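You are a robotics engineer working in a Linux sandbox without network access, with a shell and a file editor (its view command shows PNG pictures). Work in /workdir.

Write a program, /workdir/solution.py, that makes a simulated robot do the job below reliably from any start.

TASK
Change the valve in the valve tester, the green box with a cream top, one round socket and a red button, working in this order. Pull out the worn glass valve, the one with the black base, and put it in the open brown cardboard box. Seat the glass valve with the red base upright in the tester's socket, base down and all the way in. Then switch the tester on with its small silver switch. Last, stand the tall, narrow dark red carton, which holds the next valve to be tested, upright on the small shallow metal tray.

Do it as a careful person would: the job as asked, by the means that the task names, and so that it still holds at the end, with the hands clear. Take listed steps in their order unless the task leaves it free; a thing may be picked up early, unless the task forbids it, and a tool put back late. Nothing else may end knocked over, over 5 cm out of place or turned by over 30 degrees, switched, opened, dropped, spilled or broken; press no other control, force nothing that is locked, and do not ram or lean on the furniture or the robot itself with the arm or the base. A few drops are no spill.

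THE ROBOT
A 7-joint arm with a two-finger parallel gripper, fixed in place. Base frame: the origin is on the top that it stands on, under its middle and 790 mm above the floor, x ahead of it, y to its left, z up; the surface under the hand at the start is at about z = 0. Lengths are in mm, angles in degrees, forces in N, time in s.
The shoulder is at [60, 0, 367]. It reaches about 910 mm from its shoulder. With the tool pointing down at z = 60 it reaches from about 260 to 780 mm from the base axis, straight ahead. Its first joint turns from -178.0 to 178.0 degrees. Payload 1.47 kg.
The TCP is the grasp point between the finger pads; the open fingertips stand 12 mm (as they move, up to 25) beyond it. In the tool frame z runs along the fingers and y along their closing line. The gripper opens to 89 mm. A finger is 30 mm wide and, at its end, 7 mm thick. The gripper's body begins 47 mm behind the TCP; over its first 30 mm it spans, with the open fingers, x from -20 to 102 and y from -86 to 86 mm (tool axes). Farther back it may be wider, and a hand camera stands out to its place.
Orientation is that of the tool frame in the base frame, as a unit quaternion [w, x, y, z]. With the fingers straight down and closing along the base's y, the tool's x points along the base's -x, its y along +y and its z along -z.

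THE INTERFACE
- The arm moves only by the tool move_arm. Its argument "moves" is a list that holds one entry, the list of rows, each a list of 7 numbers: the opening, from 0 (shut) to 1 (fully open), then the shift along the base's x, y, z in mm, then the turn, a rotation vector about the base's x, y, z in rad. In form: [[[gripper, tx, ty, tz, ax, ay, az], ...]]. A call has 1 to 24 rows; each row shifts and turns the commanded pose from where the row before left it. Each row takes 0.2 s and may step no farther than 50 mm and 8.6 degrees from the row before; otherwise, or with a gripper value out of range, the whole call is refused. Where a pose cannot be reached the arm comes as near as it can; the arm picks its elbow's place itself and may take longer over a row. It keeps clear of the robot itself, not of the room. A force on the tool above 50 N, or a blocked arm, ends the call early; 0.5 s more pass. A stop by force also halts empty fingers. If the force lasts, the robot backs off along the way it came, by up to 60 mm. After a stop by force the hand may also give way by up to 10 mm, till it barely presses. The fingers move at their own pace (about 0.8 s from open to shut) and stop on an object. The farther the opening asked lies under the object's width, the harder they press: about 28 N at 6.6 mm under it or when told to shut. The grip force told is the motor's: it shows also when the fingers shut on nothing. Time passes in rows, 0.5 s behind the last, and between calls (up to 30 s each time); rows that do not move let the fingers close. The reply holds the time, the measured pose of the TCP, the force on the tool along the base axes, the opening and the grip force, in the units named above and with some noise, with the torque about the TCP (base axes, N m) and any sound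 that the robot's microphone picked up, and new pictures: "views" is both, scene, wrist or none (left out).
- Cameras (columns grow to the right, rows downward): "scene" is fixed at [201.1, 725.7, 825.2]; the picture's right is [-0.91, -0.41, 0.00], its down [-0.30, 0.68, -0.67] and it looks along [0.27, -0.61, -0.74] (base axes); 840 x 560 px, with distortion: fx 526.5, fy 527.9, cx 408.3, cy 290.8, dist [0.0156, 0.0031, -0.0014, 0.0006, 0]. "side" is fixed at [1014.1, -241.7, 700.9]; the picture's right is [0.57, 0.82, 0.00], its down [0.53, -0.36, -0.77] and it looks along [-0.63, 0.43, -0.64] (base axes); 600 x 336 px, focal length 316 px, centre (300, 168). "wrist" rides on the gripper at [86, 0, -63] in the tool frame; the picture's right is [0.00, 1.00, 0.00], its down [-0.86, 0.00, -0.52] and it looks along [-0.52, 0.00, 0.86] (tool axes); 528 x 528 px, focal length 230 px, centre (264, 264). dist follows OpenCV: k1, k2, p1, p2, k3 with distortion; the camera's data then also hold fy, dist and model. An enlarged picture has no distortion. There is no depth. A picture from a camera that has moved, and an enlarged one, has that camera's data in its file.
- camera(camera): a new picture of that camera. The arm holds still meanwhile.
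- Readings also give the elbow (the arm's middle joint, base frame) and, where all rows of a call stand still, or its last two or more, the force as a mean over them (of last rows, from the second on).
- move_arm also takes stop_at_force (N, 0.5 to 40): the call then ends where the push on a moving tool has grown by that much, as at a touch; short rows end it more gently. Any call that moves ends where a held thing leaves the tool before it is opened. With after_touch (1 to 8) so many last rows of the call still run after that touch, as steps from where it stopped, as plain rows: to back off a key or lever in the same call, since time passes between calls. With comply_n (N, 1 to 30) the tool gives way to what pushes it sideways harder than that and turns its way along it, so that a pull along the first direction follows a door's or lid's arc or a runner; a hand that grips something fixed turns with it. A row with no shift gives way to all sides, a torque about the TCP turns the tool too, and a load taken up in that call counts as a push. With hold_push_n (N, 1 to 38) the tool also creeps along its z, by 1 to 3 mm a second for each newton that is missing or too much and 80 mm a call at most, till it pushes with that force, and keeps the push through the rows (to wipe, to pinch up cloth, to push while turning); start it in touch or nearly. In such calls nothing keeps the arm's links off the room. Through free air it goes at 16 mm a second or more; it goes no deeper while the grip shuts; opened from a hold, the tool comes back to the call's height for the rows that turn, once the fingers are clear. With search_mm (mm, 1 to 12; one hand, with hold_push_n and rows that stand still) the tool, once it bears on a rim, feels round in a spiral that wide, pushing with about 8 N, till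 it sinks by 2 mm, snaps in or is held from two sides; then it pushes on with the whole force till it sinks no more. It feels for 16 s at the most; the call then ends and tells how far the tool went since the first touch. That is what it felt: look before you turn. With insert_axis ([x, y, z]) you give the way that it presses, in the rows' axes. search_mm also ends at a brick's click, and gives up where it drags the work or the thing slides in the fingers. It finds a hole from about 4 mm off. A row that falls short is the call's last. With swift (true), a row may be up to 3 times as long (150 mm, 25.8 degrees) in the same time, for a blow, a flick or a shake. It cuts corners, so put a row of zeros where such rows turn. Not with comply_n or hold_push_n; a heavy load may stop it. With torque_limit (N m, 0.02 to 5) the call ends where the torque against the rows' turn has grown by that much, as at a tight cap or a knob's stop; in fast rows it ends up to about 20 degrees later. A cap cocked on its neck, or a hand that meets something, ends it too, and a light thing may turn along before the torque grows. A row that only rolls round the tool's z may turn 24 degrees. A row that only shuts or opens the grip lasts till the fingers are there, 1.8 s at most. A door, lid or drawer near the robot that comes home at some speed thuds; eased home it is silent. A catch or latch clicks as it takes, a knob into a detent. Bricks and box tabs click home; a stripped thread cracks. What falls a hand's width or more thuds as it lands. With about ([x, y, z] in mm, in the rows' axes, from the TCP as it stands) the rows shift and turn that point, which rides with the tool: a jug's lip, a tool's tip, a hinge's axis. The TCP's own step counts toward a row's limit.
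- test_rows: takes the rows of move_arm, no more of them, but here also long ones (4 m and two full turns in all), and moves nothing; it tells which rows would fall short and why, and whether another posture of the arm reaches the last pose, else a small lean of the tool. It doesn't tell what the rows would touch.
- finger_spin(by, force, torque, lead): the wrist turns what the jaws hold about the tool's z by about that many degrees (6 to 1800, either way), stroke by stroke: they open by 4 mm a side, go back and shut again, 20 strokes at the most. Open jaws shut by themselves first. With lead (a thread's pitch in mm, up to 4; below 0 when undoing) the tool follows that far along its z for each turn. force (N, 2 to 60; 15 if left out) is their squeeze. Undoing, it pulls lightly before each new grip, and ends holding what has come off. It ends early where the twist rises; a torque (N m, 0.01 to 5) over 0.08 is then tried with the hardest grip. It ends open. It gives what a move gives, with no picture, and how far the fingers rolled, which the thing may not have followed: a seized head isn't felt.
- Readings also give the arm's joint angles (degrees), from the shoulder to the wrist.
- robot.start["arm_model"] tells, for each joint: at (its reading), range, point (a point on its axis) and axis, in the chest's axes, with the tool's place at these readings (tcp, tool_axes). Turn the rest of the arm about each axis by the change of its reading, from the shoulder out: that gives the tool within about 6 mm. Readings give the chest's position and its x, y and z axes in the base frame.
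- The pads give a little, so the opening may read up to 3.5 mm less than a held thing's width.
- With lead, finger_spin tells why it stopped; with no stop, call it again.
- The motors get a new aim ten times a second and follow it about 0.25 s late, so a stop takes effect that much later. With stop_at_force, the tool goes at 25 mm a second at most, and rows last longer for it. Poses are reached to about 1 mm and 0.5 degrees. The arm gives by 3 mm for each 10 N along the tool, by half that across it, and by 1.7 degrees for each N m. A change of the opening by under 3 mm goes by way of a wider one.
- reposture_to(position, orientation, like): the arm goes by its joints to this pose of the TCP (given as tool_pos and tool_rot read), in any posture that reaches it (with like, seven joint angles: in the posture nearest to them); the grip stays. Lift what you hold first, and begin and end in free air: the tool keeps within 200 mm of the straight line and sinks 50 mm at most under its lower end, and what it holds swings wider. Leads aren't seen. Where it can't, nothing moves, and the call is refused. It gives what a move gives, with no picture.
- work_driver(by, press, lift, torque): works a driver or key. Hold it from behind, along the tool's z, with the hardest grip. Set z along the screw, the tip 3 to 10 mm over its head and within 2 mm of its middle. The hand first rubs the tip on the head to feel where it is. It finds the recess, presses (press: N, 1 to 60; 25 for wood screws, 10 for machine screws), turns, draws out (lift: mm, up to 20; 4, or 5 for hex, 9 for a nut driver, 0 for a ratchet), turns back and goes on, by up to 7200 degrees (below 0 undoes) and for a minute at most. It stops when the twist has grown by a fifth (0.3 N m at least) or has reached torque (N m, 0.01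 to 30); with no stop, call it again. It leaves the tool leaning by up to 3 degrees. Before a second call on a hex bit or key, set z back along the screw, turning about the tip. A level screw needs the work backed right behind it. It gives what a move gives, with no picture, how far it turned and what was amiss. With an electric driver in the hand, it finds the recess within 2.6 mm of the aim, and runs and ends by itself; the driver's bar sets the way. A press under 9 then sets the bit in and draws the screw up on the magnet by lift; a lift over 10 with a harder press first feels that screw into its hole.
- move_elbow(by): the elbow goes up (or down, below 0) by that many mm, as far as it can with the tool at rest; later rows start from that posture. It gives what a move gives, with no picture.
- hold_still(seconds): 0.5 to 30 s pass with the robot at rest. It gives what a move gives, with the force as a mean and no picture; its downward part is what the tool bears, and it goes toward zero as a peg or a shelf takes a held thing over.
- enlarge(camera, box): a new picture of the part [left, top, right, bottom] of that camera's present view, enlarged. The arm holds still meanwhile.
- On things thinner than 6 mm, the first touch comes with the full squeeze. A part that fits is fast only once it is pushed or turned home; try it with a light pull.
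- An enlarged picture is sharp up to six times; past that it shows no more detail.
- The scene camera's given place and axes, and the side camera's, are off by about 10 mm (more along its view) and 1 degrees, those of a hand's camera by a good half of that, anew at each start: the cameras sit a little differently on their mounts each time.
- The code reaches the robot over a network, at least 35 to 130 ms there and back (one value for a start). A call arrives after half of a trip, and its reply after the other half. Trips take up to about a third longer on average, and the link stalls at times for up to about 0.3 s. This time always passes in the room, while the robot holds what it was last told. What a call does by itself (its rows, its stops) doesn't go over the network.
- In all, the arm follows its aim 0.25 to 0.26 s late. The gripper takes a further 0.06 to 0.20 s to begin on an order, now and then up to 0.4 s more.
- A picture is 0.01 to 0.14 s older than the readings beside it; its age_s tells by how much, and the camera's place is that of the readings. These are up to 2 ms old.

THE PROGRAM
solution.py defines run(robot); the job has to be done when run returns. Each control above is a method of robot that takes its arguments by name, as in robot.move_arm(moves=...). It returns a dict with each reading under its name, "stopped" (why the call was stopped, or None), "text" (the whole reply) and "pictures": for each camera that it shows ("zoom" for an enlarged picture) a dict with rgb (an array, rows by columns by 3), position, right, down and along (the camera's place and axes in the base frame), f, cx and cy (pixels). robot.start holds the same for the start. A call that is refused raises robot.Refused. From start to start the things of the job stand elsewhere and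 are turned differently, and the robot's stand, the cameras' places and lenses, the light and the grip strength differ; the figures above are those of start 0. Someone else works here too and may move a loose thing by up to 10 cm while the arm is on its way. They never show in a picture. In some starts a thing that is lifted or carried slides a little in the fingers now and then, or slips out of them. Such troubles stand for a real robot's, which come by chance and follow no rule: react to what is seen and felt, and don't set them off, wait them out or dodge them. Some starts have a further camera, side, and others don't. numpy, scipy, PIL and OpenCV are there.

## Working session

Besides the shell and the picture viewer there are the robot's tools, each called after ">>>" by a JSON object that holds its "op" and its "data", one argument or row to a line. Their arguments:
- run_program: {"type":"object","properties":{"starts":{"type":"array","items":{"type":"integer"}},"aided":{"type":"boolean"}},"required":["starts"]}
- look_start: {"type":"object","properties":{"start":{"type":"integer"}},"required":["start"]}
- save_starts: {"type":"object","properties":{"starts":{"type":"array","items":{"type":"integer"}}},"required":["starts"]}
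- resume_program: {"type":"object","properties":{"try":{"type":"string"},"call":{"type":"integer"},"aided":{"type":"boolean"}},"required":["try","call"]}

Start 0 reads:
clock: 0.0
tool_pos: [420.0, -112.1, 385.8]
tool_rot: [0.0, 0.0, 1.0, 0.0]
force: [0.1, -0.3, 0.6]
ft_torque: [-0.02, -0.03, 0.01]
width: 88.7
grasp_force: 0.0
joint angles: [-42.2, -21.2, 21.3, 126.8, 7.9, 73.2, 155.5]
elbow: [24.6, 53.6, 657.9]
chest position: [0.1, -0.2, 366.9]
chest axes: [[1.0, 0.0004, 0.0], [-0.0004, 1.0, 0.0], [0.0, 0.0, 1.0]]
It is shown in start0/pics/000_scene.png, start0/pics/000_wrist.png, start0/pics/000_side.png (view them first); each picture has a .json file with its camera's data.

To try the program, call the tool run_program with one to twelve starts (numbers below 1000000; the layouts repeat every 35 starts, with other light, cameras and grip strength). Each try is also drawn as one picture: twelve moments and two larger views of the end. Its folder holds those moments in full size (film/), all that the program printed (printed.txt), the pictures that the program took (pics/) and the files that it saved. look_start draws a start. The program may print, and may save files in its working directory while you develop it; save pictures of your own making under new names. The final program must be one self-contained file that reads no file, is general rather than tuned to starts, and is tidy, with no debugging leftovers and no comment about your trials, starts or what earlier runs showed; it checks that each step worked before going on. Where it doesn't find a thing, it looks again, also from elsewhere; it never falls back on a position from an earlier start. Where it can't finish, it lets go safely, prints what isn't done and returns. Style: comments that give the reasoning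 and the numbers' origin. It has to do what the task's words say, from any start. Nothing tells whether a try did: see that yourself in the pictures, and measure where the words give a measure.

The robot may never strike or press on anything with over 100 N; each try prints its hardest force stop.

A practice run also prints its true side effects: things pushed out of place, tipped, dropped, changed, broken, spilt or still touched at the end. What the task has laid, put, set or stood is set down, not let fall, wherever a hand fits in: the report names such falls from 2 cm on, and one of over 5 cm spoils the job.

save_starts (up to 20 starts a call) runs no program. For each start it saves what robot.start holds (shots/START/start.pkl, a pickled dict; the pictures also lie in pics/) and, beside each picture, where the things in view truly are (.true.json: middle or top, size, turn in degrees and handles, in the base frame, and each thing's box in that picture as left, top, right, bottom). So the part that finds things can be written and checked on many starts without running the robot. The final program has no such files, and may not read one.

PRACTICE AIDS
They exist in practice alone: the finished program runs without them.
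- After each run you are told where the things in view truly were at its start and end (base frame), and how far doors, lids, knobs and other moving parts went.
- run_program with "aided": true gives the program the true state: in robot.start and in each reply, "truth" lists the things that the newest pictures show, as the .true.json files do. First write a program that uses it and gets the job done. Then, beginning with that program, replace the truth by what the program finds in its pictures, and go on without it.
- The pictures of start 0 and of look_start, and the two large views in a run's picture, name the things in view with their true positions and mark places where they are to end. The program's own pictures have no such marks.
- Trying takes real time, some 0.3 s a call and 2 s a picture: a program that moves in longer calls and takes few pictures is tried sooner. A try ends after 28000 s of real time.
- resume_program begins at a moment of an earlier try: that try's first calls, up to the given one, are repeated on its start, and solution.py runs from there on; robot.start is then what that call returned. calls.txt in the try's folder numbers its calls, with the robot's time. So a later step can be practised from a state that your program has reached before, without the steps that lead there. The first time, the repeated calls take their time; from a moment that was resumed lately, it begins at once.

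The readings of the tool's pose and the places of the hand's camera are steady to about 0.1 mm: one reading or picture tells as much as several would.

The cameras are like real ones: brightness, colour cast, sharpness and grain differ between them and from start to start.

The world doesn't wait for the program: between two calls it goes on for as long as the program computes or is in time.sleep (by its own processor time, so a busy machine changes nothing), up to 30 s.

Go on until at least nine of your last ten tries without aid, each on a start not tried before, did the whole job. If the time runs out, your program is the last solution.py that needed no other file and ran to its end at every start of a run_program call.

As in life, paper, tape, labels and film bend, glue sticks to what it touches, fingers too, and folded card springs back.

```bash
cd /workdir; ls -laR . | head -50; cat start0/pics/*.json; nproc; free -g; python3 -c "import cv2, scipy, numpy; print(cv2.__version__, scipy.__version__, numpy.__version__)"; pip list 2>/dev/null
```

```text
.:
total 16
drwxr-xr-x  4 agent agent 4096 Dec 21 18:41 .
drwxr-xr-x 22 root  root  4096 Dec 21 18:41 ..
drwxr-xr-x  2 agent agent 4096 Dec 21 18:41 pics
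drwxr-xr-x  3 agent agent 4096 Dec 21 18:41 start0

./pics:
total 8
drwxr-xr-x 2 agent agent 4096 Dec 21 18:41 .
drwxr-xr-x 4 agent agent 4096 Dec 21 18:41 ..

./start0:
total 12
drwxr-xr-x 3 agent agent 4096 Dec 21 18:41 .
drwxr-xr-x 4 agent agent 4096 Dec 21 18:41 ..
drwxr-xr-x 2 agent agent 4096 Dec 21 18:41 pics

./start0/pics:
total 1336
drwxr-xr-x 2 agent agent   4096 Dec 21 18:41 .
drwxr-xr-x 3 agent agent   4096 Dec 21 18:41 ..
-rw-r--r-- 1 agent agent    271 Jan  1  1970 000_scene.json
-rw-r--r-- 1 agent agent 621618 Jan  1  1970 000_scene.png
-rw-r--r-- 1 agent agent    193 Jan  1  1970 000_side.json
-rw-r--r-- 1 agent agent 320891 Jan  1  1970 000_side.png
-rw-r--r-- 1 agent agent    195 Jan  1  1970 000_wrist.json
-rw-r--r-- 1 agent agent 400775 Jan  1  1970 000_wrist.png
{"position": [201.1, 725.7, 825.2], "right": [-0.9141, -0.4056, 0.0], "down": [-0.3022, 0.681, -0.667], "along": [0.2705, -0.6097, -0.745], "f": 526.5, "cx": 408.3, "cy": 290.8, "fy": 527.9, "dist": [0.0156, 0.0031, -0.0014, 0.0006, 0], "model": "radial", "age_s": 0.113}{"position": [1014.1, -241.7, 700.9], "right": [0.566, 0.8244, 0.0], "down": [0.53, -0.3639, -0.7659], "along": [-0.6314, 0.4335, -0.6429], "f": 316.4, "cx": 300.0, "cy": 168.0, "age_s": 0.113}{"position": [334.6, -111.7, 449.4], "right": [-0.0006, 1.0, -0.0019], "down": [0.8566, 0.0014, 0.5159], "along": [0.5159, -0.0014, -0.8566], "f": 230.2, "cx": 264.0, "cy": 264.0, "age_s": 0.026}2
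               total        used        free      shared  buff/cache   available
Mem:               3           0           3           0           0           3
Swap:              0           0           0
4.12.0 1.16.1 2.3.5
```

View /workdir/start0/pics/000_scene.png

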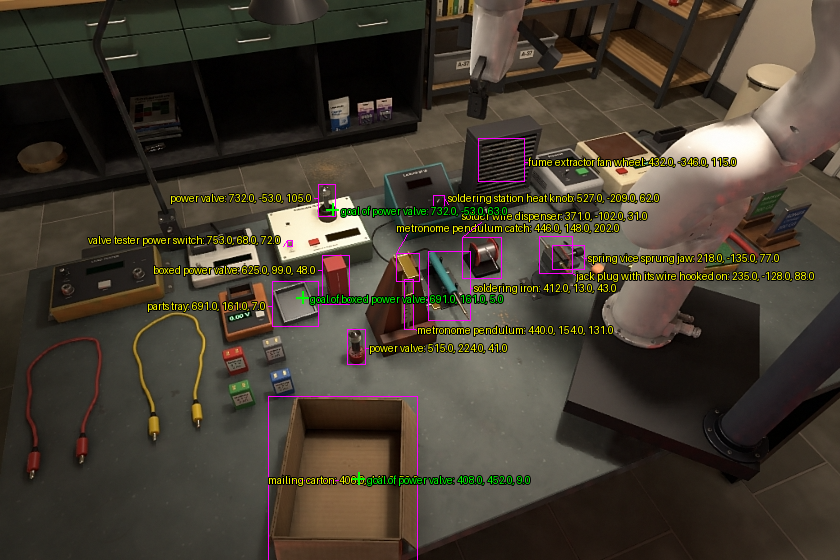

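View /workdir/start0/pics/000_wrist.png

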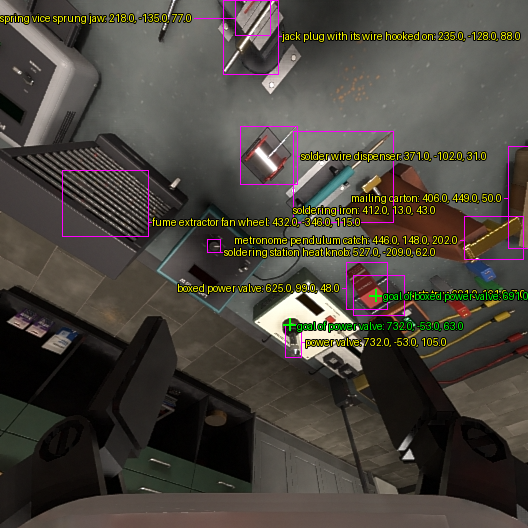

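View /workdir/start0/pics/000_side.png

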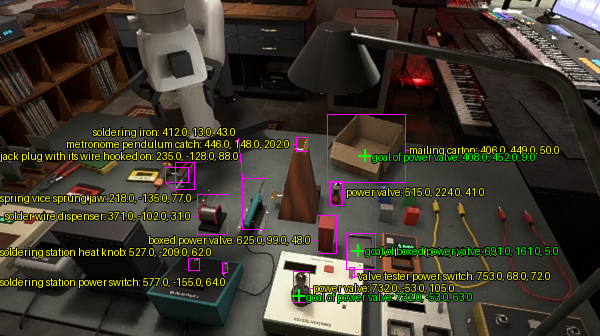

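>>> {"op": "save_starts", "data": {
  "starts": [0,1,2,3,4,5,6,7,8,9,10,11,12,13,14,15,16,17,18,19]
}}

```text
shots/0: start.pkl, pics/000_scene.true.json, pics/000_wrist.true.json, pics/000_side.true.json
shots/1: start.pkl, pics/000_scene.true.json, pics/000_wrist.true.json, pics/000_side.true.json
shots/2: start.pkl, pics/000_scene.true.json, pics/000_wrist.true.json, pics/000_side.true.json
shots/3: start.pkl, pics/000_scene.true.json, pics/000_wrist.true.json, pics/000_side.true.json
shots/4: start.pkl, pics/000_scene.true.json, pics/000_wrist.true.json, pics/000_side.true.json
shots/5: start.pkl, pics/000_scene.true.json, pics/000_wrist.true.json, pics/000_side.true.json
shots/6: start.pkl, pics/000_scene.true.json, pics/000_wrist.true.json, pics/000_side.true.json
shots/7: start.pkl, pics/000_scene.true.json, pics/000_wrist.true.json, pics/000_side.true.json
shots/8: start.pkl, pics/000_scene.true.json, pics/000_wrist.true.json, pics/000_side.true.json
shots/9: start.pkl, pics/000_scene.true.json, pics/000_wrist.true.json, pics/000_side.true.json
shots/10: start.pkl, pics/000_scene.true.json, pics/000_wrist.true.json, pics/000_side.true.json
shots/11: start.pkl, pics/000_scene.true.json, pics/000_wrist.true.json, pics/000_side.true.json
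shots/12: start.pkl, pics/000_scene.true.json, pics/000_wrist.true.json, pics/000_side.true.json
shots/13: start.pkl, pics/000_scene.true.json, pics/000_wrist.true.json, pics/000_side.true.json
shots/14: start.pkl, pics/000_scene.true.json, pics/000_wrist.true.json, pics/000_side.true.json
shots/15: start.pkl, pics/000_scene.true.json, pics/000_wrist.true.json, pics/000_side.true.json
shots/16: start.pkl, pics/000_scene.true.json, pics/000_wrist.true.json, pics/000_side.true.json
shots/17: start.pkl, pics/000_scene.true.json, pics/000_wrist.true.json, pics/000_side.true.json
shots/18: start.pkl, pics/000_scene.true.json, pics/000_wrist.true.json, pics/000_side.true.json
shots/19: start.pkl, pics/000_scene.true.json, pics/000_wrist.true.json, pics/000_side.true.json
```

```bash
cd /workdir; ls shots/0 shots/0/pics; cat shots/0/pics/000_scene.true.json; echo; python3 -c "
import pickle
s=pickle.load(open('shots/0/start.pkl','rb'))
for k,v in s.items():
    if k=='pictures':
        for c,p in v.items(): print(c,{a:(b if a!='rgb' else b.shape) for a,b in p.items()})
    else: print(k,v)
"
```

```text
shots/0:
pics
start.pkl

shots/0/pics:
000_scene.json
000_scene.png
000_scene.true.json
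000_side.json
000_side.png
000_side.true.json
000_wrist.json
000_wrist.png
000_wrist.true.json
{"time_s": 0.0, "things": [{"name": "power valve", "centre": [732.0, -53.0, 105.0], "size": [31.0, 31.0, 81.0], "yaw": -45.0, "tilt": 0, "foot_top_z": [64.0, 145.0], "box": [318, 184, 335, 216]}, {"name": "mailing carton", "centre": [406.0, 449.0, 50.0], "size": [248.0, 207.0, 100.0], "yaw": -66.0, "tilt": 0, "foot_top_z": [0.0, 100.0], "box": [268, 396, 417, 566]}, {"name": "power valve", "centre": [515.0, 224.0, 41.0], "size": [31.0, 31.0, 81.0], "yaw": -153.0, "tilt": 0, "foot_top_z": [0.0, 81.0], "box": [347, 329, 365, 364]}, {"name": "valve tester socket", "top": [732.0, -53.0, 63.0], "size": [36.0, 36.0], "yaw": -135.0}, {"name": "valve tester power switch", "centre": [753.0, 68.0, 72.0], "handles": [[751.0, 70.0, 77.0]], "moves": "turns", "axis": [0.71, 0.71, 0.0], "pivot": [757.0, 64.0, 60.0], "now": -0.0, "shut_open": [0.0, 50.0], "box": [287, 240, 292, 246]}, {"name": "boxed power valve", "centre": [625.0, 99.0, 48.0], "size": [38.0, 38.0, 95.0], "yaw": 45.0, "tilt": 0, "foot_top_z": [0.0, 95.0], "box": [322, 255, 349, 304]}, {"name": "parts tray", "centre": [691.0, 161.0, 7.0], "size": [94.0, 70.0, 14.0], "yaw": -42.0, "tilt": 0, "foot_top_z": [0.0, 14.0], "box": [272, 281, 318, 326]}, {"name": "metronome pendulum catch", "centre": [446.0, 148.0, 202.0], "handles": [[431.0, 163.0, 205.0]], "moves": "turns", "axis": [0.71, 0.71, 0.0], "pivot": [465.0, 129.0, 205.0], "now": -0.0, "shut_open": [0.0, 70.0], "box": [396, 253, 419, 281]}, {"name": "soldering station heat knob", "centre": [527.0, -209.0, 62.0], "handles": [[527.0, -208.0, 64.0]], "moves": "turns", "axis": [0.28, -0.28, -0.92], "pivot": [530.0, -211.0, 54.0], "now": 0.0, "shut_open": [0.0, 270.0], "box": [433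, 195, 444, 207]}, {"name": "jack plug with its wire hooked on", "centre": [235.0, -128.0, 88.0], "size": [20.0, 113.0, 26.0], "yaw": -135.0, "tilt": 0, "foot_top_z": [75.0, 101.0], "box": [539, 236, 572, 273]}, {"name": "soldering iron", "centre": [412.0, 13.0, 43.0], "size": [17.0, 195.0, 17.0], "yaw": -135.0, "tilt": 0, "foot_top_z": [34.0, 51.0], "handles": [[438.0, -14.0, 43.0]], "box": [428, 251, 470, 320]}, {"name": "fume extractor fan wheel", "centre": [432.0, -346.0, 115.0], "moves": "turns", "axis": [0.71, -0.71, 0.0], "pivot": [431.0, -346.0, 115.0], "now": 0.0, "shut_open": [0.0, 360.0], "box": [478, 138, 524, 181]}, {"name": "soldering station power switch", "centre": [577.0, -155.0, 64.0], "handles": [[573.0, -152.0, 68.0]], "moves": "turns", "axis": [0.71, 0.71, 0.0], "pivot": [583.0, -162.0, 55.0], "now": -0.0, "shut_open": [0.0, 50.0]}, {"name": "solder wire dispenser", "centre": [371.0, -102.0, 31.0], "size": [60.0, 100.0, 62.0], "yaw": -135.0, "tilt": 0, "foot_top_z": [0.0, 62.0], "box": [462, 237, 501, 278]}, {"name": "metronome pendulum", "centre": [440.0, 154.0, 131.0], "moves": "turns", "axis": [0.71, -0.71, 0.0], "pivot": [440.0, 154.0, 47.0], "now": 0.0, "shut_open": [-28.0, 28.0], "box": [404, 279, 413, 329]}, {"name": "spring vice sprung jaw", "centre": [218.0, -135.0, 77.0], "handles": [[194.0, -159.0, 76.0]], "moves": "slides", "axis": [-0.71, -0.71, 0.0], "now": 0.5, "shut_open": [0.0, 16.0], "box": [552, 245, 584, 269]}]}
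stopped None
text clock: 0.0
tool_pos: [420.0, -112.1, 385.8]
tool_rot: [0.0, 0.0, 1.0, 0.0]
force: [0.1, -0.3, 0.6]
ft_torque: [-0.02, -0.03, 0.01]
width: 88.7
grasp_force: 0.0
joint angles: [-42.2, -21.2, 21.3, 126.8, 7.9, 73.2, 155.5]
elbow: [24.6, 53.6, 657.9]
chest position: [0.1, -0.2, 366.9]
chest axes: [[1.0, 0.0004, 0.0], [-0.0004, 1.0, 0.0], [0.0, 0.0, 1.0]]
clock 0.0
tool_pos [420.0, -112.1, 385.8]
tool_rot [0.0, 0.0, 1.0, 0.0]
force [0.1, -0.3, 0.6]
ft_torque [-0.02, -0.03, 0.01]
width 88.7
grasp_force 0.0
joint angles [-42.2, -21.2, 21.3, 126.8, 7.9, 73.2, 155.5]
elbow [24.6, 53.6, 657.9]
chest position [0.1, -0.2, 366.9]
chest axes [[1.0, 0.0004, 0.0], [-0.0004, 1.0, 0.0], [0.0, 0.0, 1.0]]
scene {'position': array([201.1, 725.7, 825.2]), 'right': array([-0.9141, -0.4056,  0.    ]), 'down': array([-0.3022,  0.681 , -0.667 ]), 'along': array([ 0.2705, -0.6097, -0.745 ]), 'f': 526.5, 'cx': 408.3, 'cy': 290.8, 'fy': 527.9, 'dist': array([ 0.0156,  0.0031, -0.0014,  0.0006,  0.    ]), 'model': 'radial', 'age_s': 0.113, 'rgb': (560, 840, 3)}
wrist {'position': array([ 334.6, -111.7,  449.4]), 'right': array([-6.0e-04,  1.0e+00, -1.9e-03]), 'down': array([0.8566, 0.0014, 0.5159]), 'along': array([ 0.5159, -0.0014, -0.8566]), 'f': 230.2, 'cx': 264.0, 'cy': 264.0, 'age_s': 0.026, 'rgb': (528, 528, 3)}
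side {'position': array([1014.1, -241.7,  700.9]), 'right': array([0.566 , 0.8244, 0.    ]), 'down': array([ 0.53  , -0.3639, -0.7659]), 'along': array([-0.6314,  0.4335, -0.6429]), 'f': 316.4, 'cx': 300.0, 'cy': 168.0, 'age_s': 0.113, 'rgb': (336, 600, 3)}
arm_model {'at': [-42.17, -21.25, 21.28, 126.84, 7.9, 73.23, 155.46], 'range': [[-175.0, 175.0], [-116.0, 118.0], [-175.0, 175.0], [-3.0, 181.0], [-175.0, 175.0], [-95.0, 178.0], [-175.0, 175.0]], 'point': [[60.0, 0.0, 0.0], [60.0, 0.0, 0.0], [-18.7, 71.3, 273.1], [27.9, 54.8, 290.8], [350.8, -80.8, 265.5], [350.8, -80.8, 265.5], [420.0, -112.3, 168.5]], 'axis': [[0.0, 0.0, 1.0], [0.6713, 0.7412, 0.0], [-0.2686, 0.2433, 0.932], [0.3749, 0.9177, -0.1315], [0.8712, -0.3973, -0.2886], [0.4149, 0.9099, 0.0001], [0.0, 0.0, -1.0]], 'slides': [False, False, False, False, False, False, False], 'tcp': [420.0, -112.3, 18.7], 'tool_axes': [[-1.0, -0.0004, 0.0], [-0.0004, 1.0, 0.0], [0.0, 0.0, -1.0]]}
```

```bash
cd /workdir; mkdir -p dev tmp; cat > dev/summ.py <<'E'
import json,pickle,glob,sys,numpy as np
for i in range(35):
    try: s=pickle.load(open(f'shots/{i}/start.pkl','rb'))
    except: continue
    T={}
    for f in glob.glob(f'shots/{i}/pics/*.true.json'):
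        for t in json.load(open(f))['things']:
            T[(t['name'],tuple(t.get('centre',t.get('top'))))]=t
    print('---',i,s['tool_pos'],s['tool_rot'],list(s['pictures']),s['pictures']['scene']['position'],s['pictures']['scene']['rgb'].shape,s['pictures']['scene']['f'],s['pictures']['wrist']['f'])
    for (n,c),t in sorted(T.items()):
        if 'valve' in n or 'tray' in n or 'carton' in n:
            print('   ',n,c,t.get('size'),t.get('yaw'),t.get('tilt'),t.get('foot_top_z'),t.get('axis',''),t.get('handles',''),t.get('pivot',''))
    print('    others:',sorted(set(n for n,c in T if not('valve' in n or 'tray' in n or 'carton' in n))))
E
python3 dev/summ.py | grep -v others; python3 dev/summ.py | grep others | head -5
```

```text
--- 0 [420.0, -112.1, 385.8] [0.0, 0.0, 1.0, 0.0] ['scene', 'wrist', 'side'] [201.1 725.7 825.2] (560, 840, 3) 526.5 230.2
    boxed power valve (625.0, 99.0, 48.0) [38.0, 38.0, 95.0] 45.0 0 [0.0, 95.0]   
    mailing carton (406.0, 449.0, 50.0) [248.0, 207.0, 100.0] -66.0 0 [0.0, 100.0]   
    parts tray (691.0, 161.0, 7.0) [94.0, 70.0, 14.0] -42.0 0 [0.0, 14.0]   
    power valve (515.0, 224.0, 41.0) [31.0, 31.0, 81.0] -153.0 0 [0.0, 81.0]   
    power valve (732.0, -53.0, 105.0) [31.0, 31.0, 81.0] -45.0 0 [64.0, 145.0]   
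    valve tester power switch (753.0, 68.0, 72.0) None None None None [0.71, 0.71, 0.0] [[751.0, 70.0, 77.0]] [757.0, 64.0, 60.0]
    valve tester socket (732.0, -53.0, 63.0) [36.0, 36.0] -135.0 None None   
--- 1 [370.0, -183.3, 390.1] [0.0, 0.0, 1.0, 0.0] ['scene', 'wrist', 'side'] [686.  884.9 650.2] (560, 840, 3) 680.5 230.2
    boxed power valve (593.0, 222.0, 48.0) [38.0, 38.0, 95.0] -59.0 0 [0.0, 95.0]   
    mailing carton (430.0, 479.0, 50.0) [248.0, 207.0, 100.0] -64.0 0 [0.0, 100.0]   
    parts tray (691.0, 161.0, 7.0) [94.0, 70.0, 14.0] -42.0 0 [0.0, 14.0]   
    power valve (322.0, 342.0, 41.0) [31.0, 31.0, 81.0] 58.0 0 [0.0, 81.0]   
    power valve (732.0, -53.0, 105.0) [31.0, 31.0, 81.0] -45.0 0 [64.0, 145.0]   
    valve tester power switch (753.0, 68.0, 72.0) None None None None [0.71, 0.71, 0.0] [[751.0, 70.0, 77.0]] [757.0, 64.0, 60.0]
    valve tester socket (732.0, -53.0, 63.0) [36.0, 36.0] -135.0 None None   
--- 2 [472.6, 248.9, 401.4] [0.0, 0.0, 1.0, 0.0] ['scene', 'wrist', 'side'] [795.8 678.9 864.6] (560, 840, 3) 694.2 230.2
    boxed power valve (541.0, 48.0, 48.0) [38.0, 38.0, 95.0] 36.0 0 [0.0, 95.0]   
    mailing carton (354.0, 416.0, 50.0) [248.0, 207.0, 100.0] -124.0 0 [0.0, 100.0]   
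    parts tray (635.0, 94.0, 7.0) [94.0, 70.0, 14.0] -152.0 0 [0.0, 14.0]   
    power valve (586.0, 408.0, 41.0) [31.0, 31.0, 81.0] -70.0 0 [0.0, 81.0]   
    power valve (697.0, -88.0, 105.0) [31.0, 31.0, 81.0] -45.0 0 [64.0, 145.0]   
    valve tester power switch (717.0, 32.0, 72.0) None None None None [0.71, 0.71, 0.0] [[716.0, 34.0, 77.0]] [721.0, 29.0, 60.0]
    valve tester socket (697.0, -88.0, 63.0) [36.0, 36.0] -135.0 None None   
--- 3 [443.5, 297.6, 341.7] [0.0, 0.0, 1.0, 0.0] ['scene', 'wrist', 'side'] [1006.5  915.6  778.7] (560, 840, 3) 554.0 230.2
    boxed power valve (421.0, 233.0, 48.0) [38.0, 38.0, 95.0] 66.0 0 [0.0, 95.0]   
    mailing carton (627.0, 653.0, 50.0) [248.0, 207.0, 100.0] 163.0 0 [0.0, 100.0]   
    parts tray (642.0, 148.0, 7.0) [94.0, 70.0, 14.0] 15.0 0 [0.0, 14.0]   
    power valve (515.0, 23.0, 41.0) [31.0, 31.0, 81.0] 69.0 0 [0.0, 81.0]   
    power valve (732.0, -53.0, 105.0) [31.0, 31.0, 81.0] -45.0 0 [64.0, 145.0]   
    valve tester power switch (753.0, 68.0, 72.0) None None None None [0.71, 0.71, 0.0] [[751.0, 69.0, 77.0]] [757.0, 64.0, 60.0]
    valve tester socket (732.0, -53.0, 63.0) [36.0, 36.0] -135.0 None None   
--- 4 [446.0, 124.2, 320.5] [0.0, 0.0, 1.0, 0.0] ['scene', 'wrist', 'side'] [1307.6  532.   664.4] (560, 840, 3) 698.9 230.2
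    boxed power valve (411.0, 328.0, 48.0) [38.0, 38.0, 95.0] 43.0 0 [0.0, 95.0]   
    mailing carton (603.0, 615.0, 50.0) [248.0, 207.0, 100.0] 41.0 0 [0.0, 100.0]   
    parts tray (655.0, 125.0, 7.0) [94.0, 70.0, 14.0] -42.0 0 [0.0, 14.0]   
    power valve (578.0, 74.0, 41.0) [31.0, 31.0, 81.0] 134.0 0 [0.0, 81.0]   
    power valve (734.0, -90.0, 101.0) [31.0, 31.0, 81.0] -99.0 0 [60.0, 141.0]   
    valve tester power switch (717.0, 32.0, 72.0) None None None None [0.71, 0.71, 0.0] [[716.0, 34.0, 77.0]] [721.0, 29.0, 60.0]
    valve tester socket (697.0, -88.0, 63.0) [36.0, 36.0] -135.0 None None   
    valve tester test button (679.0, 0.0, 63.0) None None None None [0.0, 0.0, -1.0] [[679.0, 0.0, 65.0]] 
--- 5 [366.1, 129.4, 318.4] [0.0, -0.001, 1.0, 0.0] ['scene', 'wrist', 'side'] [250.5 678.1 883.1] (560, 840, 3) 505.8 230.2
    boxed power valve (589.0, 18.0, 48.0) [38.0, 38.0, 95.0] 9.0 0 [0.0, 95.0]   
    mailing carton (456.0, 472.0, 50.0) [248.0, 207.0, 100.0] 14.0 0 [0.0, 100.0]   
    parts tray (691.0, 161.0, 7.0) [94.0, 70.0, 14.0] -42.0 0 [0.0, 14.0]   
    power valve (517.0, 205.0, 41.0) [31.0, 31.0, 81.0] 63.0 0 [0.0, 81.0]   
    power valve (732.0, -53.0, 105.0) [31.0, 31.0, 81.0] -45.0 0 [64.0, 145.0]   
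    valve tester power switch (753.0, 68.0, 72.0) None None None None [0.71, 0.71, 0.0] [[751.0, 70.0, 77.0]] [757.0, 64.0, 60.0]
    valve tester socket (732.0, -53.0, 63.0) [36.0, 36.0] -135.0 None None   
--- 6 [419.0, 239.8, 363.1] [0.001, 0.0, 1.0, 0.0] ['scene', 'wrist', 'side'] [810.1 674.7 887.7] (560, 840, 3) 555.1 230.2
    boxed power valve (487.0, 315.0, 48.0) [38.0, 38.0, 95.0] -19.0 0 [0.0, 95.0]   
    mailing carton (536.0, 537.0, 50.0) [248.0, 207.0, 100.0] -38.0 0 [0.0, 100.0]   
    parts tray (609.0, 91.0, 7.0) [94.0, 70.0, 14.0] -141.0 0 [0.0, 14.0]   
    power valve (333.0, 217.0, 41.0) [31.0, 31.0, 81.0] -48.0 0 [0.0, 81.0]   
    power valve (732.0, -53.0, 105.0) [31.0, 31.0, 81.0] -45.0 0 [64.0, 145.0]   
    valve tester power switch (753.0, 68.0, 72.0) None None None None [0.71, 0.71, 0.0] [[751.0, 70.0, 77.0]] [757.0, 64.0, 60.0]
    valve tester socket (732.0, -53.0, 63.0) [36.0, 36.0] -135.0 None None   
--- 7 [197.0, 315.8, 328.8] [0.0, 0.0, 1.0, 0.0] ['scene', 'wrist', 'side'] [643.1 934.  674.2] (560, 840, 3) 640.9 230.2
    boxed power valve (476.0, 246.0, 48.0) [38.0, 38.0, 95.0] 126.0 0 [0.0, 95.0]   
    mailing carton (494.0, 497.0, 50.0) [248.0, 207.0, 100.0] 67.0 0 [0.0, 100.0]   
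    parts tray (563.0, 212.0, 7.0) [94.0, 70.0, 14.0] 57.0 0 [0.0, 14.0]   
    power valve (377.0, 304.0, 41.0) [31.0, 31.0, 81.0] 58.0 0 [0.0, 81.0]   
    power valve (732.0, -53.0, 105.0) [31.0, 31.0, 81.0] -45.0 0 [64.0, 145.0]   
    valve tester power switch (753.0, 68.0, 72.0) None None None None [0.71, 0.71, 0.0] [[751.0, 70.0, 77.0]] [757.0, 64.0, 60.0]
    valve tester socket (732.0, -53.0, 63.0) [36.0, 36.0] -135.0 None None   
--- 8 [313.7, 284.8, 322.8] [0.0, 0.0, 1.0, 0.0] ['scene', 'wrist', 'side'] [803.3 816.  659.1] (560, 840, 3) 738.4 230.2
    boxed power valve (569.0, 148.0, 48.0) [38.0, 38.0, 95.0] 88.0 0 [0.0, 95.0]   
    mailing carton (359.0, 411.0, 50.0) [248.0, 207.0, 100.0] -43.0 0 [0.0, 100.0]   
    parts tray (646.0, 92.0, 7.0) [94.0, 70.0, 14.0] 45.0 0 [0.0, 14.0]   
    power valve (432.0, 237.0, 41.0) [31.0, 31.0, 81.0] 122.0 0 [0.0, 81.0]   
    power valve (697.0, -88.0, 105.0) [31.0, 31.0, 81.0] -45.0 0 [64.0, 145.0]   
    valve tester power switch (717.0, 32.0, 72.0) None None None None [0.71, 0.71, 0.0] [[716.0, 34.0, 77.0]] [721.0, 29.0, 60.0]
    valve tester socket (697.0, -88.0, 63.0) [36.0, 36.0] -135.0 None None   
--- 9 [390.2, -156.3, 348.9] [0.0, 0.0, 1.0, 0.0] ['scene', 'wrist', 'side'] [579.1 674.  863.9] (560, 840, 3) 695.4 230.2
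    boxed power valve (649.0, 251.0, 48.0) [38.0, 38.0, 95.0] -169.0 0 [0.0, 95.0]   
    mailing carton (390.0, 382.0, 50.0) [248.0, 207.0, 100.0] -117.0 0 [0.0, 100.0]   
    parts tray (726.0, 196.0, 7.0) [94.0, 70.0, 14.0] -42.0 0 [0.0, 14.0]   
    power valve (525.0, 275.0, 41.0) [31.0, 31.0, 81.0] 106.0 0 [0.0, 81.0]   
    power valve (767.0, -17.0, 105.0) [31.0, 31.0, 81.0] -45.0 0 [64.0, 145.0]   
    valve tester power switch (788.0, 103.0, 72.0) None None None None [0.71, 0.71, 0.0] [[786.0, 105.0, 77.0]] [792.0, 99.0, 60.0]
    valve tester socket (767.0, -17.0, 63.0) [36.0, 36.0] -135.0 None None   
--- 10 [416.4, -201.8, 386.9] [0.0, 0.0, 1.0, 0.0] ['scene', 'wrist', 'side'] [ 93.5 757.  737.7] (560, 840, 3) 545.4 230.2
    boxed power valve (646.0, 75.0, 48.0) [38.0, 38.0, 95.0] 114.0 0 [0.0, 95.0]   
    mailing carton (359.0, 431.0, 50.0) [248.0, 207.0, 100.0] -33.0 0 [0.0, 100.0]   
    parts tray (691.0, 161.0, 7.0) [94.0, 70.0, 14.0] -42.0 0 [0.0, 14.0]   
    power valve (455.0, 268.0, 41.0) [31.0, 31.0, 81.0] 163.0 0 [0.0, 81.0]   
    power valve (732.0, -53.0, 105.0) [31.0, 31.0, 81.0] -45.0 0 [64.0, 145.0]   
    valve tester power switch (753.0, 68.0, 72.0) None None None None [0.71, 0.71, 0.0] [[751.0, 69.0, 77.0]] [757.0, 64.0, 60.0]
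    valve tester socket (732.0, -53.0, 63.0) [36.0, 36.0] -135.0 None None   
--- 11 [246.6, 335.3, 412.4] [0.0, -0.001, 1.0, 0.0] ['scene', 'wrist', 'side'] [600.2 920.3 699. ] (560, 840, 3) 744.3 230.2
    boxed power valve (559.0, 75.0, 48.0) [38.0, 38.0, 95.0] -60.0 0 [0.0, 95.0]   
    mailing carton (397.0, 440.0, 50.0) [248.0, 207.0, 100.0] -83.0 0 [0.0, 100.0]   
    parts tray (667.0, 130.0, 7.0) [94.0, 70.0, 14.0] -53.0 0 [0.0, 14.0]   
    power valve (565.0, 297.0, 41.0) [31.0, 31.0, 81.0] -151.0 0 [0.0, 81.0]   
    power valve (732.0, -53.0, 105.0) [31.0, 31.0, 81.0] -45.0 0 [64.0, 145.0]   
    valve tester power switch (753.0, 68.0, 72.0) None None None None [0.71, 0.71, 0.0] [[751.0, 70.0, 77.0]] [757.0, 64.0, 60.0]
    valve tester socket (732.0, -53.0, 63.0) [36.0, 36.0] -135.0 None None   
--- 12 [380.8, 374.6, 419.3] [0.0, 0.0, 1.0, 0.0] ['scene', 'wrist', 'side'] [823.2 721.5 840.3] (560, 840, 3) 708.9 230.2
    boxed power valve (551.0, 200.0, 48.0) [38.0, 38.0, 95.0] 162.0 0 [0.0, 95.0]   
    mailing carton (395.0, 467.0, 50.0) [248.0, 207.0, 100.0] 51.0 0 [0.0, 100.0]   
    parts tray (631.0, 146.0, 7.0) [94.0, 70.0, 14.0] 36.0 0 [0.0, 14.0]   
    power valve (365.0, 207.0, 41.0) [31.0, 31.0, 81.0] 146.0 0 [0.0, 81.0]   
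    power valve (732.0, -53.0, 105.0) [31.0, 31.0, 81.0] -45.0 0 [64.0, 145.0]   
    valve tester power switch (753.0, 68.0, 72.0) None None None None [0.71, 0.71, 0.0] [[751.0, 70.0, 77.0]] [757.0, 64.0, 60.0]
    valve tester socket (732.0, -53.0, 63.0) [36.0, 36.0] -135.0 None None   
--- 13 [459.2, -59.1, 337.5] [0.0, -0.001, 1.0, 0.0] ['scene', 'wrist', 'side'] [579.4 880.7 757.6] (560, 840, 3) 690.6 230.2
    boxed power valve (558.0, 62.0, 48.0) [38.0, 38.0, 95.0] -46.0 0 [0.0, 95.0]   
    mailing carton (425.0, 452.0, 50.0) [248.0, 207.0, 100.0] -175.0 0 [0.0, 100.0]   
    parts tray (691.0, 161.0, 7.0) [94.0, 70.0, 14.0] -42.0 0 [0.0, 14.0]   
    power valve (581.0, 249.0, 41.0) [31.0, 31.0, 81.0] -104.0 0 [0.0, 81.0]   
    power valve (732.0, -53.0, 105.0) [31.0, 31.0, 81.0] -45.0 0 [64.0, 145.0]   
    valve tester power switch (753.0, 68.0, 72.0) None None None None [0.71, 0.71, 0.0] [[751.0, 70.0, 77.0]] [757.0, 64.0, 60.0]
    valve tester socket (732.0, -53.0, 63.0) [36.0, 36.0] -135.0 None None   
--- 14 [475.6, 242.7, 398.7] [0.0, -0.001, 1.0, 0.0] ['scene', 'wrist', 'side'] [1139.5  602.7  698.9] (560, 840, 3) 708.6 230.2
    boxed power valve (435.0, 299.0, 48.0) [38.0, 38.0, 95.0] 48.0 0 [0.0, 95.0]   
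    mailing carton (503.0, 521.0, 50.0) [248.0, 207.0, 100.0] -122.0 0 [0.0, 100.0]   
    parts tray (667.0, 161.0, 7.0) [94.0, 70.0, 14.0] -152.0 0 [0.0, 14.0]   
    power valve (532.0, 38.0, 41.0) [31.0, 31.0, 81.0] 120.0 0 [0.0, 81.0]   
    power valve (732.0, -53.0, 105.0) [31.0, 31.0, 81.0] -45.0 0 [64.0, 145.0]   
    valve tester power switch (753.0, 68.0, 72.0) None None None None [0.71, 0.71, 0.0] [[751.0, 70.0, 77.0]] [757.0, 64.0, 60.0]
    valve tester socket (732.0, -53.0, 63.0) [36.0, 36.0] -135.0 None None   
--- 15 [288.0, 391.2, 384.9] [0.0, -0.001, 1.0, 0.0] ['scene', 'wrist', 'side'] [975.8 715.5 676.9] (560, 840, 3) 769.1 230.2
    boxed power valve (584.0, 268.0, 48.0) [38.0, 38.0, 95.0] -52.0 0 [0.0, 95.0]   
    mailing carton (357.0, 368.0, 50.0) [248.0, 207.0, 100.0] 102.0 0 [0.0, 100.0]   
    parts tray (691.0, 161.0, 7.0) [94.0, 70.0, 14.0] -42.0 0 [0.0, 14.0]   
    power valve (615.0, 43.0, 41.0) [31.0, 31.0, 81.0] -85.0 0 [0.0, 81.0]   
    power valve (732.0, -53.0, 105.0) [31.0, 31.0, 81.0] -45.0 0 [64.0, 145.0]   
    valve tester power switch (753.0, 68.0, 72.0) None None None None [0.71, 0.71, 0.0] [[751.0, 70.0, 77.0]] [757.0, 64.0, 60.0]
    valve tester socket (732.0, -53.0, 63.0) [36.0, 36.0] -135.0 None None   
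--- 16 [409.6, -287.6, 356.2] [0.0, 0.0, 1.0, 0.0] ['scene', 'wrist', 'side'] [888.5 554.3 730.4] (560, 840, 3) 701.9 230.2
    boxed power valve (532.0, 137.0, 48.0) [38.0, 38.0, 95.0] -51.0 0 [0.0, 95.0]   
    mailing carton (361.0, 321.0, 50.0) [248.0, 207.0, 100.0] -125.0 0 [0.0, 100.0]   
    parts tray (628.0, 102.0, 7.0) [94.0, 70.0, 14.0] 122.0 0 [0.0, 14.0]   
    power valve (532.0, 42.0, 41.0) [31.0, 31.0, 81.0] 18.0 0 [0.0, 81.0]   
    power valve (697.0, -88.0, 105.0) [31.0, 31.0, 81.0] -45.0 0 [64.0, 145.0]   
    valve tester power switch (717.0, 32.0, 72.0) None None None None [0.71, 0.71, 0.0] [[716.0, 34.0, 77.0]] [721.0, 29.0, 60.0]
    valve tester socket (697.0, -88.0, 63.0) [36.0, 36.0] -135.0 None None   
--- 17 [341.0, 391.1, 413.7] [0.0, 0.0, 1.0, 0.0] ['scene', 'wrist', 'side'] [391.7 687.5 870.3] (560, 840, 3) 651.8 230.2
    boxed power valve (631.0, 61.0, 48.0) [38.0, 38.0, 95.0] -36.0 0 [0.0, 95.0]   
    mailing carton (461.0, 409.0, 50.0) [248.0, 207.0, 100.0] 40.0 0 [0.0, 100.0]   
    parts tray (691.0, 161.0, 7.0) [94.0, 70.0, 14.0] -42.0 0 [0.0, 14.0]   
    power valve (372.0, 195.0, 41.0) [31.0, 31.0, 81.0] -34.0 0 [0.0, 81.0]   
    power valve (732.0, -13.0, 101.0) [31.0, 31.0, 81.0] -39.0 0 [60.0, 141.0]   
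    valve tester power switch (753.0, 68.0, 72.0) None None None None [0.71, 0.71, 0.0] [[751.0, 70.0, 77.0]] [757.0, 64.0, 60.0]
    valve tester socket (732.0, -53.0, 63.0) [36.0, 36.0] -135.0 None None   
--- 18 [420.0, 226.6, 357.4] [0.0, 0.0, 1.0, 0.0] ['scene', 'wrist', 'side'] [976.6 791.3 713.2] (560, 840, 3) 702.4 230.2
    boxed power valve (604.0, 112.0, 48.0) [38.0, 38.0, 95.0] 52.0 0 [0.0, 95.0]   
    mailing carton (453.0, 504.0, 50.0) [248.0, 207.0, 100.0] 87.0 0 [0.0, 100.0]   
    parts tray (691.0, 161.0, 7.0) [94.0, 70.0, 14.0] -42.0 0 [0.0, 14.0]   
    power valve (527.0, 257.0, 41.0) [31.0, 31.0, 81.0] -14.0 0 [0.0, 81.0]   
    power valve (732.0, -53.0, 105.0) [31.0, 31.0, 81.0] -45.0 0 [64.0, 145.0]   
    valve tester power switch (753.0, 68.0, 72.0) None None None None [0.71, 0.71, 0.0] [[751.0, 69.0, 77.0]] [757.0, 64.0, 60.0]
    valve tester socket (732.0, -53.0, 63.0) [36.0, 36.0] -135.0 None None   
--- 19 [473.8, 246.5, 422.6] [0.0, 0.0, 1.0, 0.0] ['scene', 'wrist', 'side'] [903.7 703.1 825. ] (560, 840, 3) 699.9 230.2
    boxed power valve (444.0, 265.0, 48.0) [38.0, 38.0, 95.0] -79.0 0 [0.0, 95.0]   
    mailing carton (382.0, 464.0, 50.0) [248.0, 207.0, 100.0] 49.0 0 [0.0, 100.0]   
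    parts tray (691.0, 161.0, 7.0) [94.0, 70.0, 14.0] -42.0 0 [0.0, 14.0]   
    power valve (621.0, 109.0, 41.0) [31.0, 31.0, 81.0] -92.0 0 [0.0, 81.0]   
    power valve (769.0, -51.0, 101.0) [31.0, 31.0, 81.0] 10.0 0 [60.0, 141.0]   
    valve tester power switch (753.0, 68.0, 72.0) None None None None [0.71, 0.71, 0.0] [[751.0, 70.0, 77.0]] [757.0, 64.0, 60.0]
    valve tester socket (732.0, -53.0, 63.0) [36.0, 36.0] -135.0 None None   
    others: ['fume extractor fan wheel', 'jack plug with its wire hooked on', 'metronome pendulum', 'metronome pendulum catch', 'solder wire dispenser', 'soldering iron', 'soldering station heat knob', 'soldering station power switch', 'spring vice sprung jaw']
    others: ['fume extractor', 'fume extractor fan wheel', 'fume extractor power switch', 'jack plug with its wire hooked on', 'metronome pendulum catch', 'solder wire dispenser', 'soldering station heat knob', 'soldering station power switch', 'spring vice sprung jaw']
    others: ['battery meter test button', 'metronome', 'metronome pendulum', 'metronome pendulum catch', 'metronome winding key', 'radio microphone pack']
    others: ['battery meter test button', 'metronome', 'metronome pendulum', 'metronome pendulum catch', 'metronome winding key', 'radio microphone pack']
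    others: ['battery meter test button', 'metronome', 'metronome pendulum', 'metronome pendulum catch', 'metronome winding key', 'radio microphone pack', 'soldering iron']
```

```bash
cd /workdir; cat > dev/mont.py <<'E'
import cv2,sys,numpy as np
def mont(files,cols,scale=1.0,labels=None):
    ims=[cv2.imread(f) if isinstance(f,str) else f for f in files]
    ims=[cv2.resize(i,None,fx=scale,fy=scale,interpolation=cv2.INTER_AREA if scale<1 else cv2.INTER_CUBIC) for i in ims]
    h=max(i.shape[0] for i in ims); w=max(i.shape[1] for i in ims)
    rows=(len(ims)+cols-1)//cols
    M=np.zeros((rows*h,cols*w,3),np.uint8)
    for k,i in enumerate(ims):
        r,c=divmod(k,cols); M[r*h:r*h+i.shape[0],c*w:c*w+i.shape[1]]=i
        if labels: cv2.putText(M,str(labels[k]),(c*w+4,r*h+16),0,0.55,(0,255,255),1,cv2.LINE_AA)
    return M
if __name__=='__main__':
    out,cols,scale=sys.argv[1],int(sys.argv[2]),float(sys.argv[3])
    fs=sys.argv[4:]
    cv2.imwrite(out,mont(fs,cols,scale,[f[-28:] for f in fs]))
E
python3 dev/mont.py tmp/m1.png 2 1 shots/{1,2,3,4}/pics/000_scene.png;python3 dev/mont.py tmp/m2.png 2 1 shots/{5,6,7,8}/pics/000_scene.png
```

```text
(no output)
```

View /workdir/tmp/m1.png

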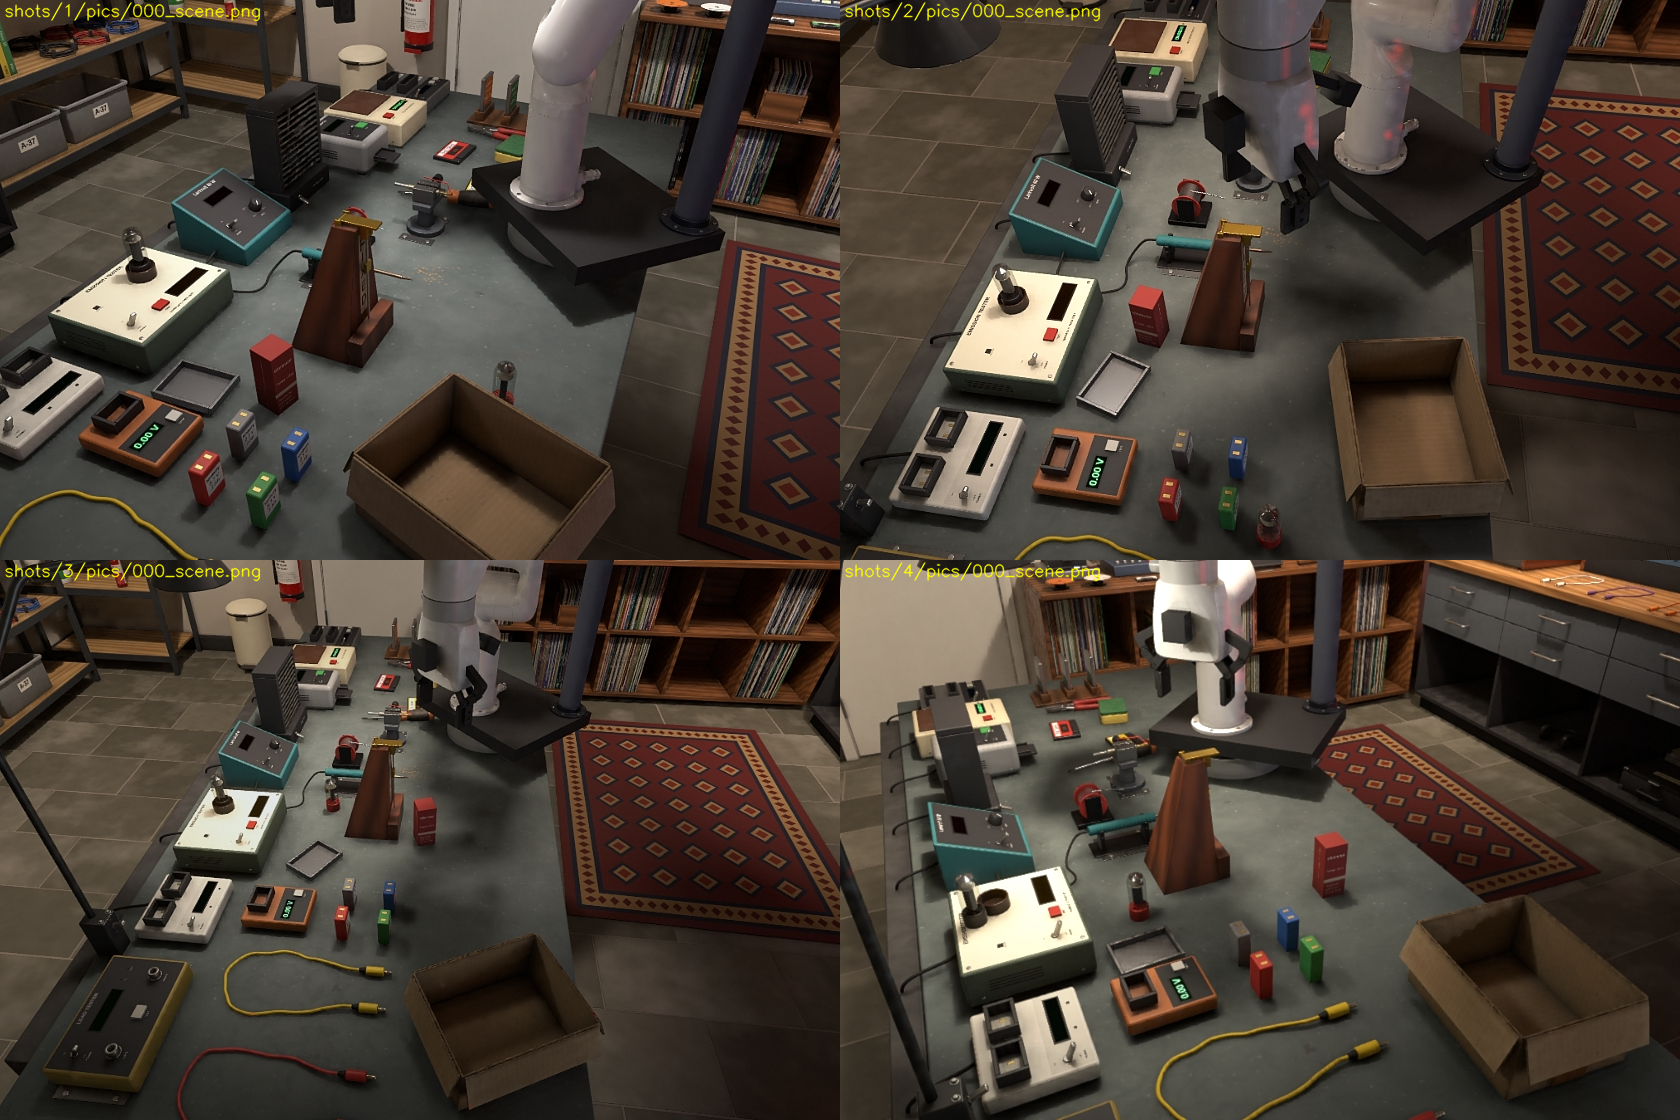

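View /workdir/tmp/m2.png

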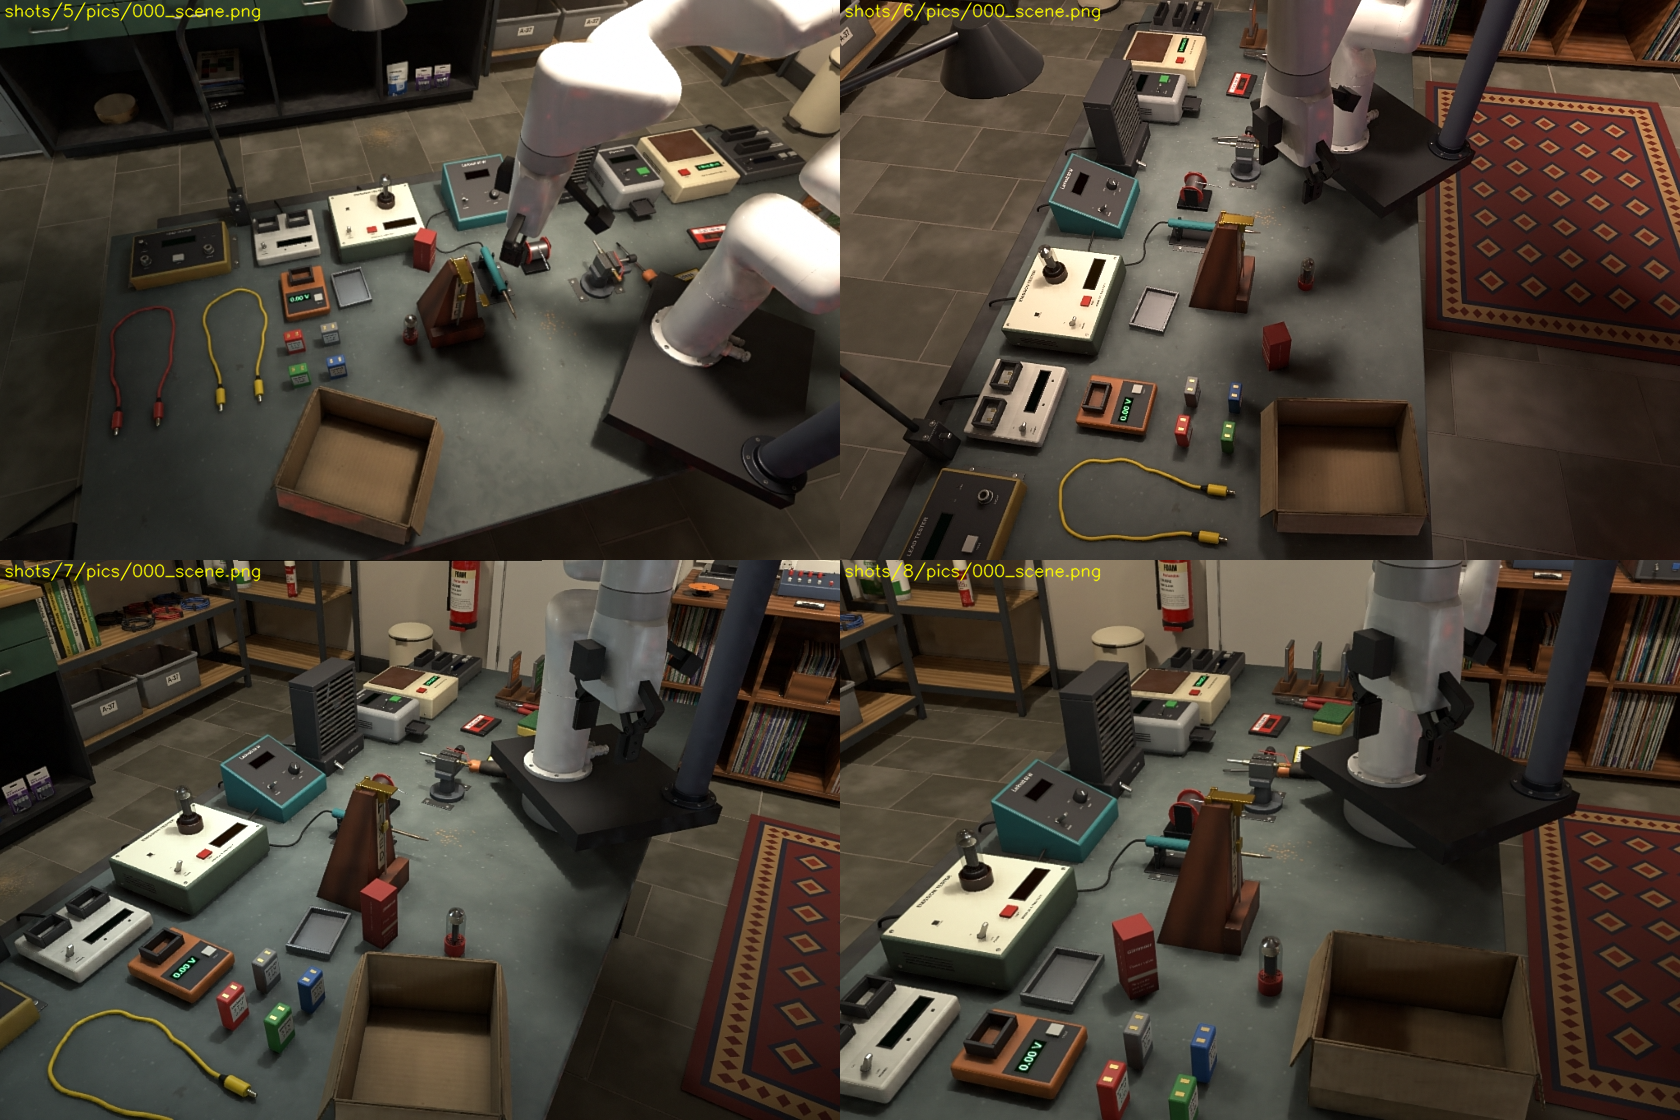

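```bash
cd /workdir; python3 dev/mont.py tmp/m1.png 3 0.7 shots/{9,10,11,12,13,14,15,16,17,18,19}/pics/000_scene.png; python3 dev/mont.py tmp/m2.png 4 0.85 shots/{1,2,3,4,5,6,7,8,13,14,17,19}/pics/000_wrist.png
```

```text
(no output)
```

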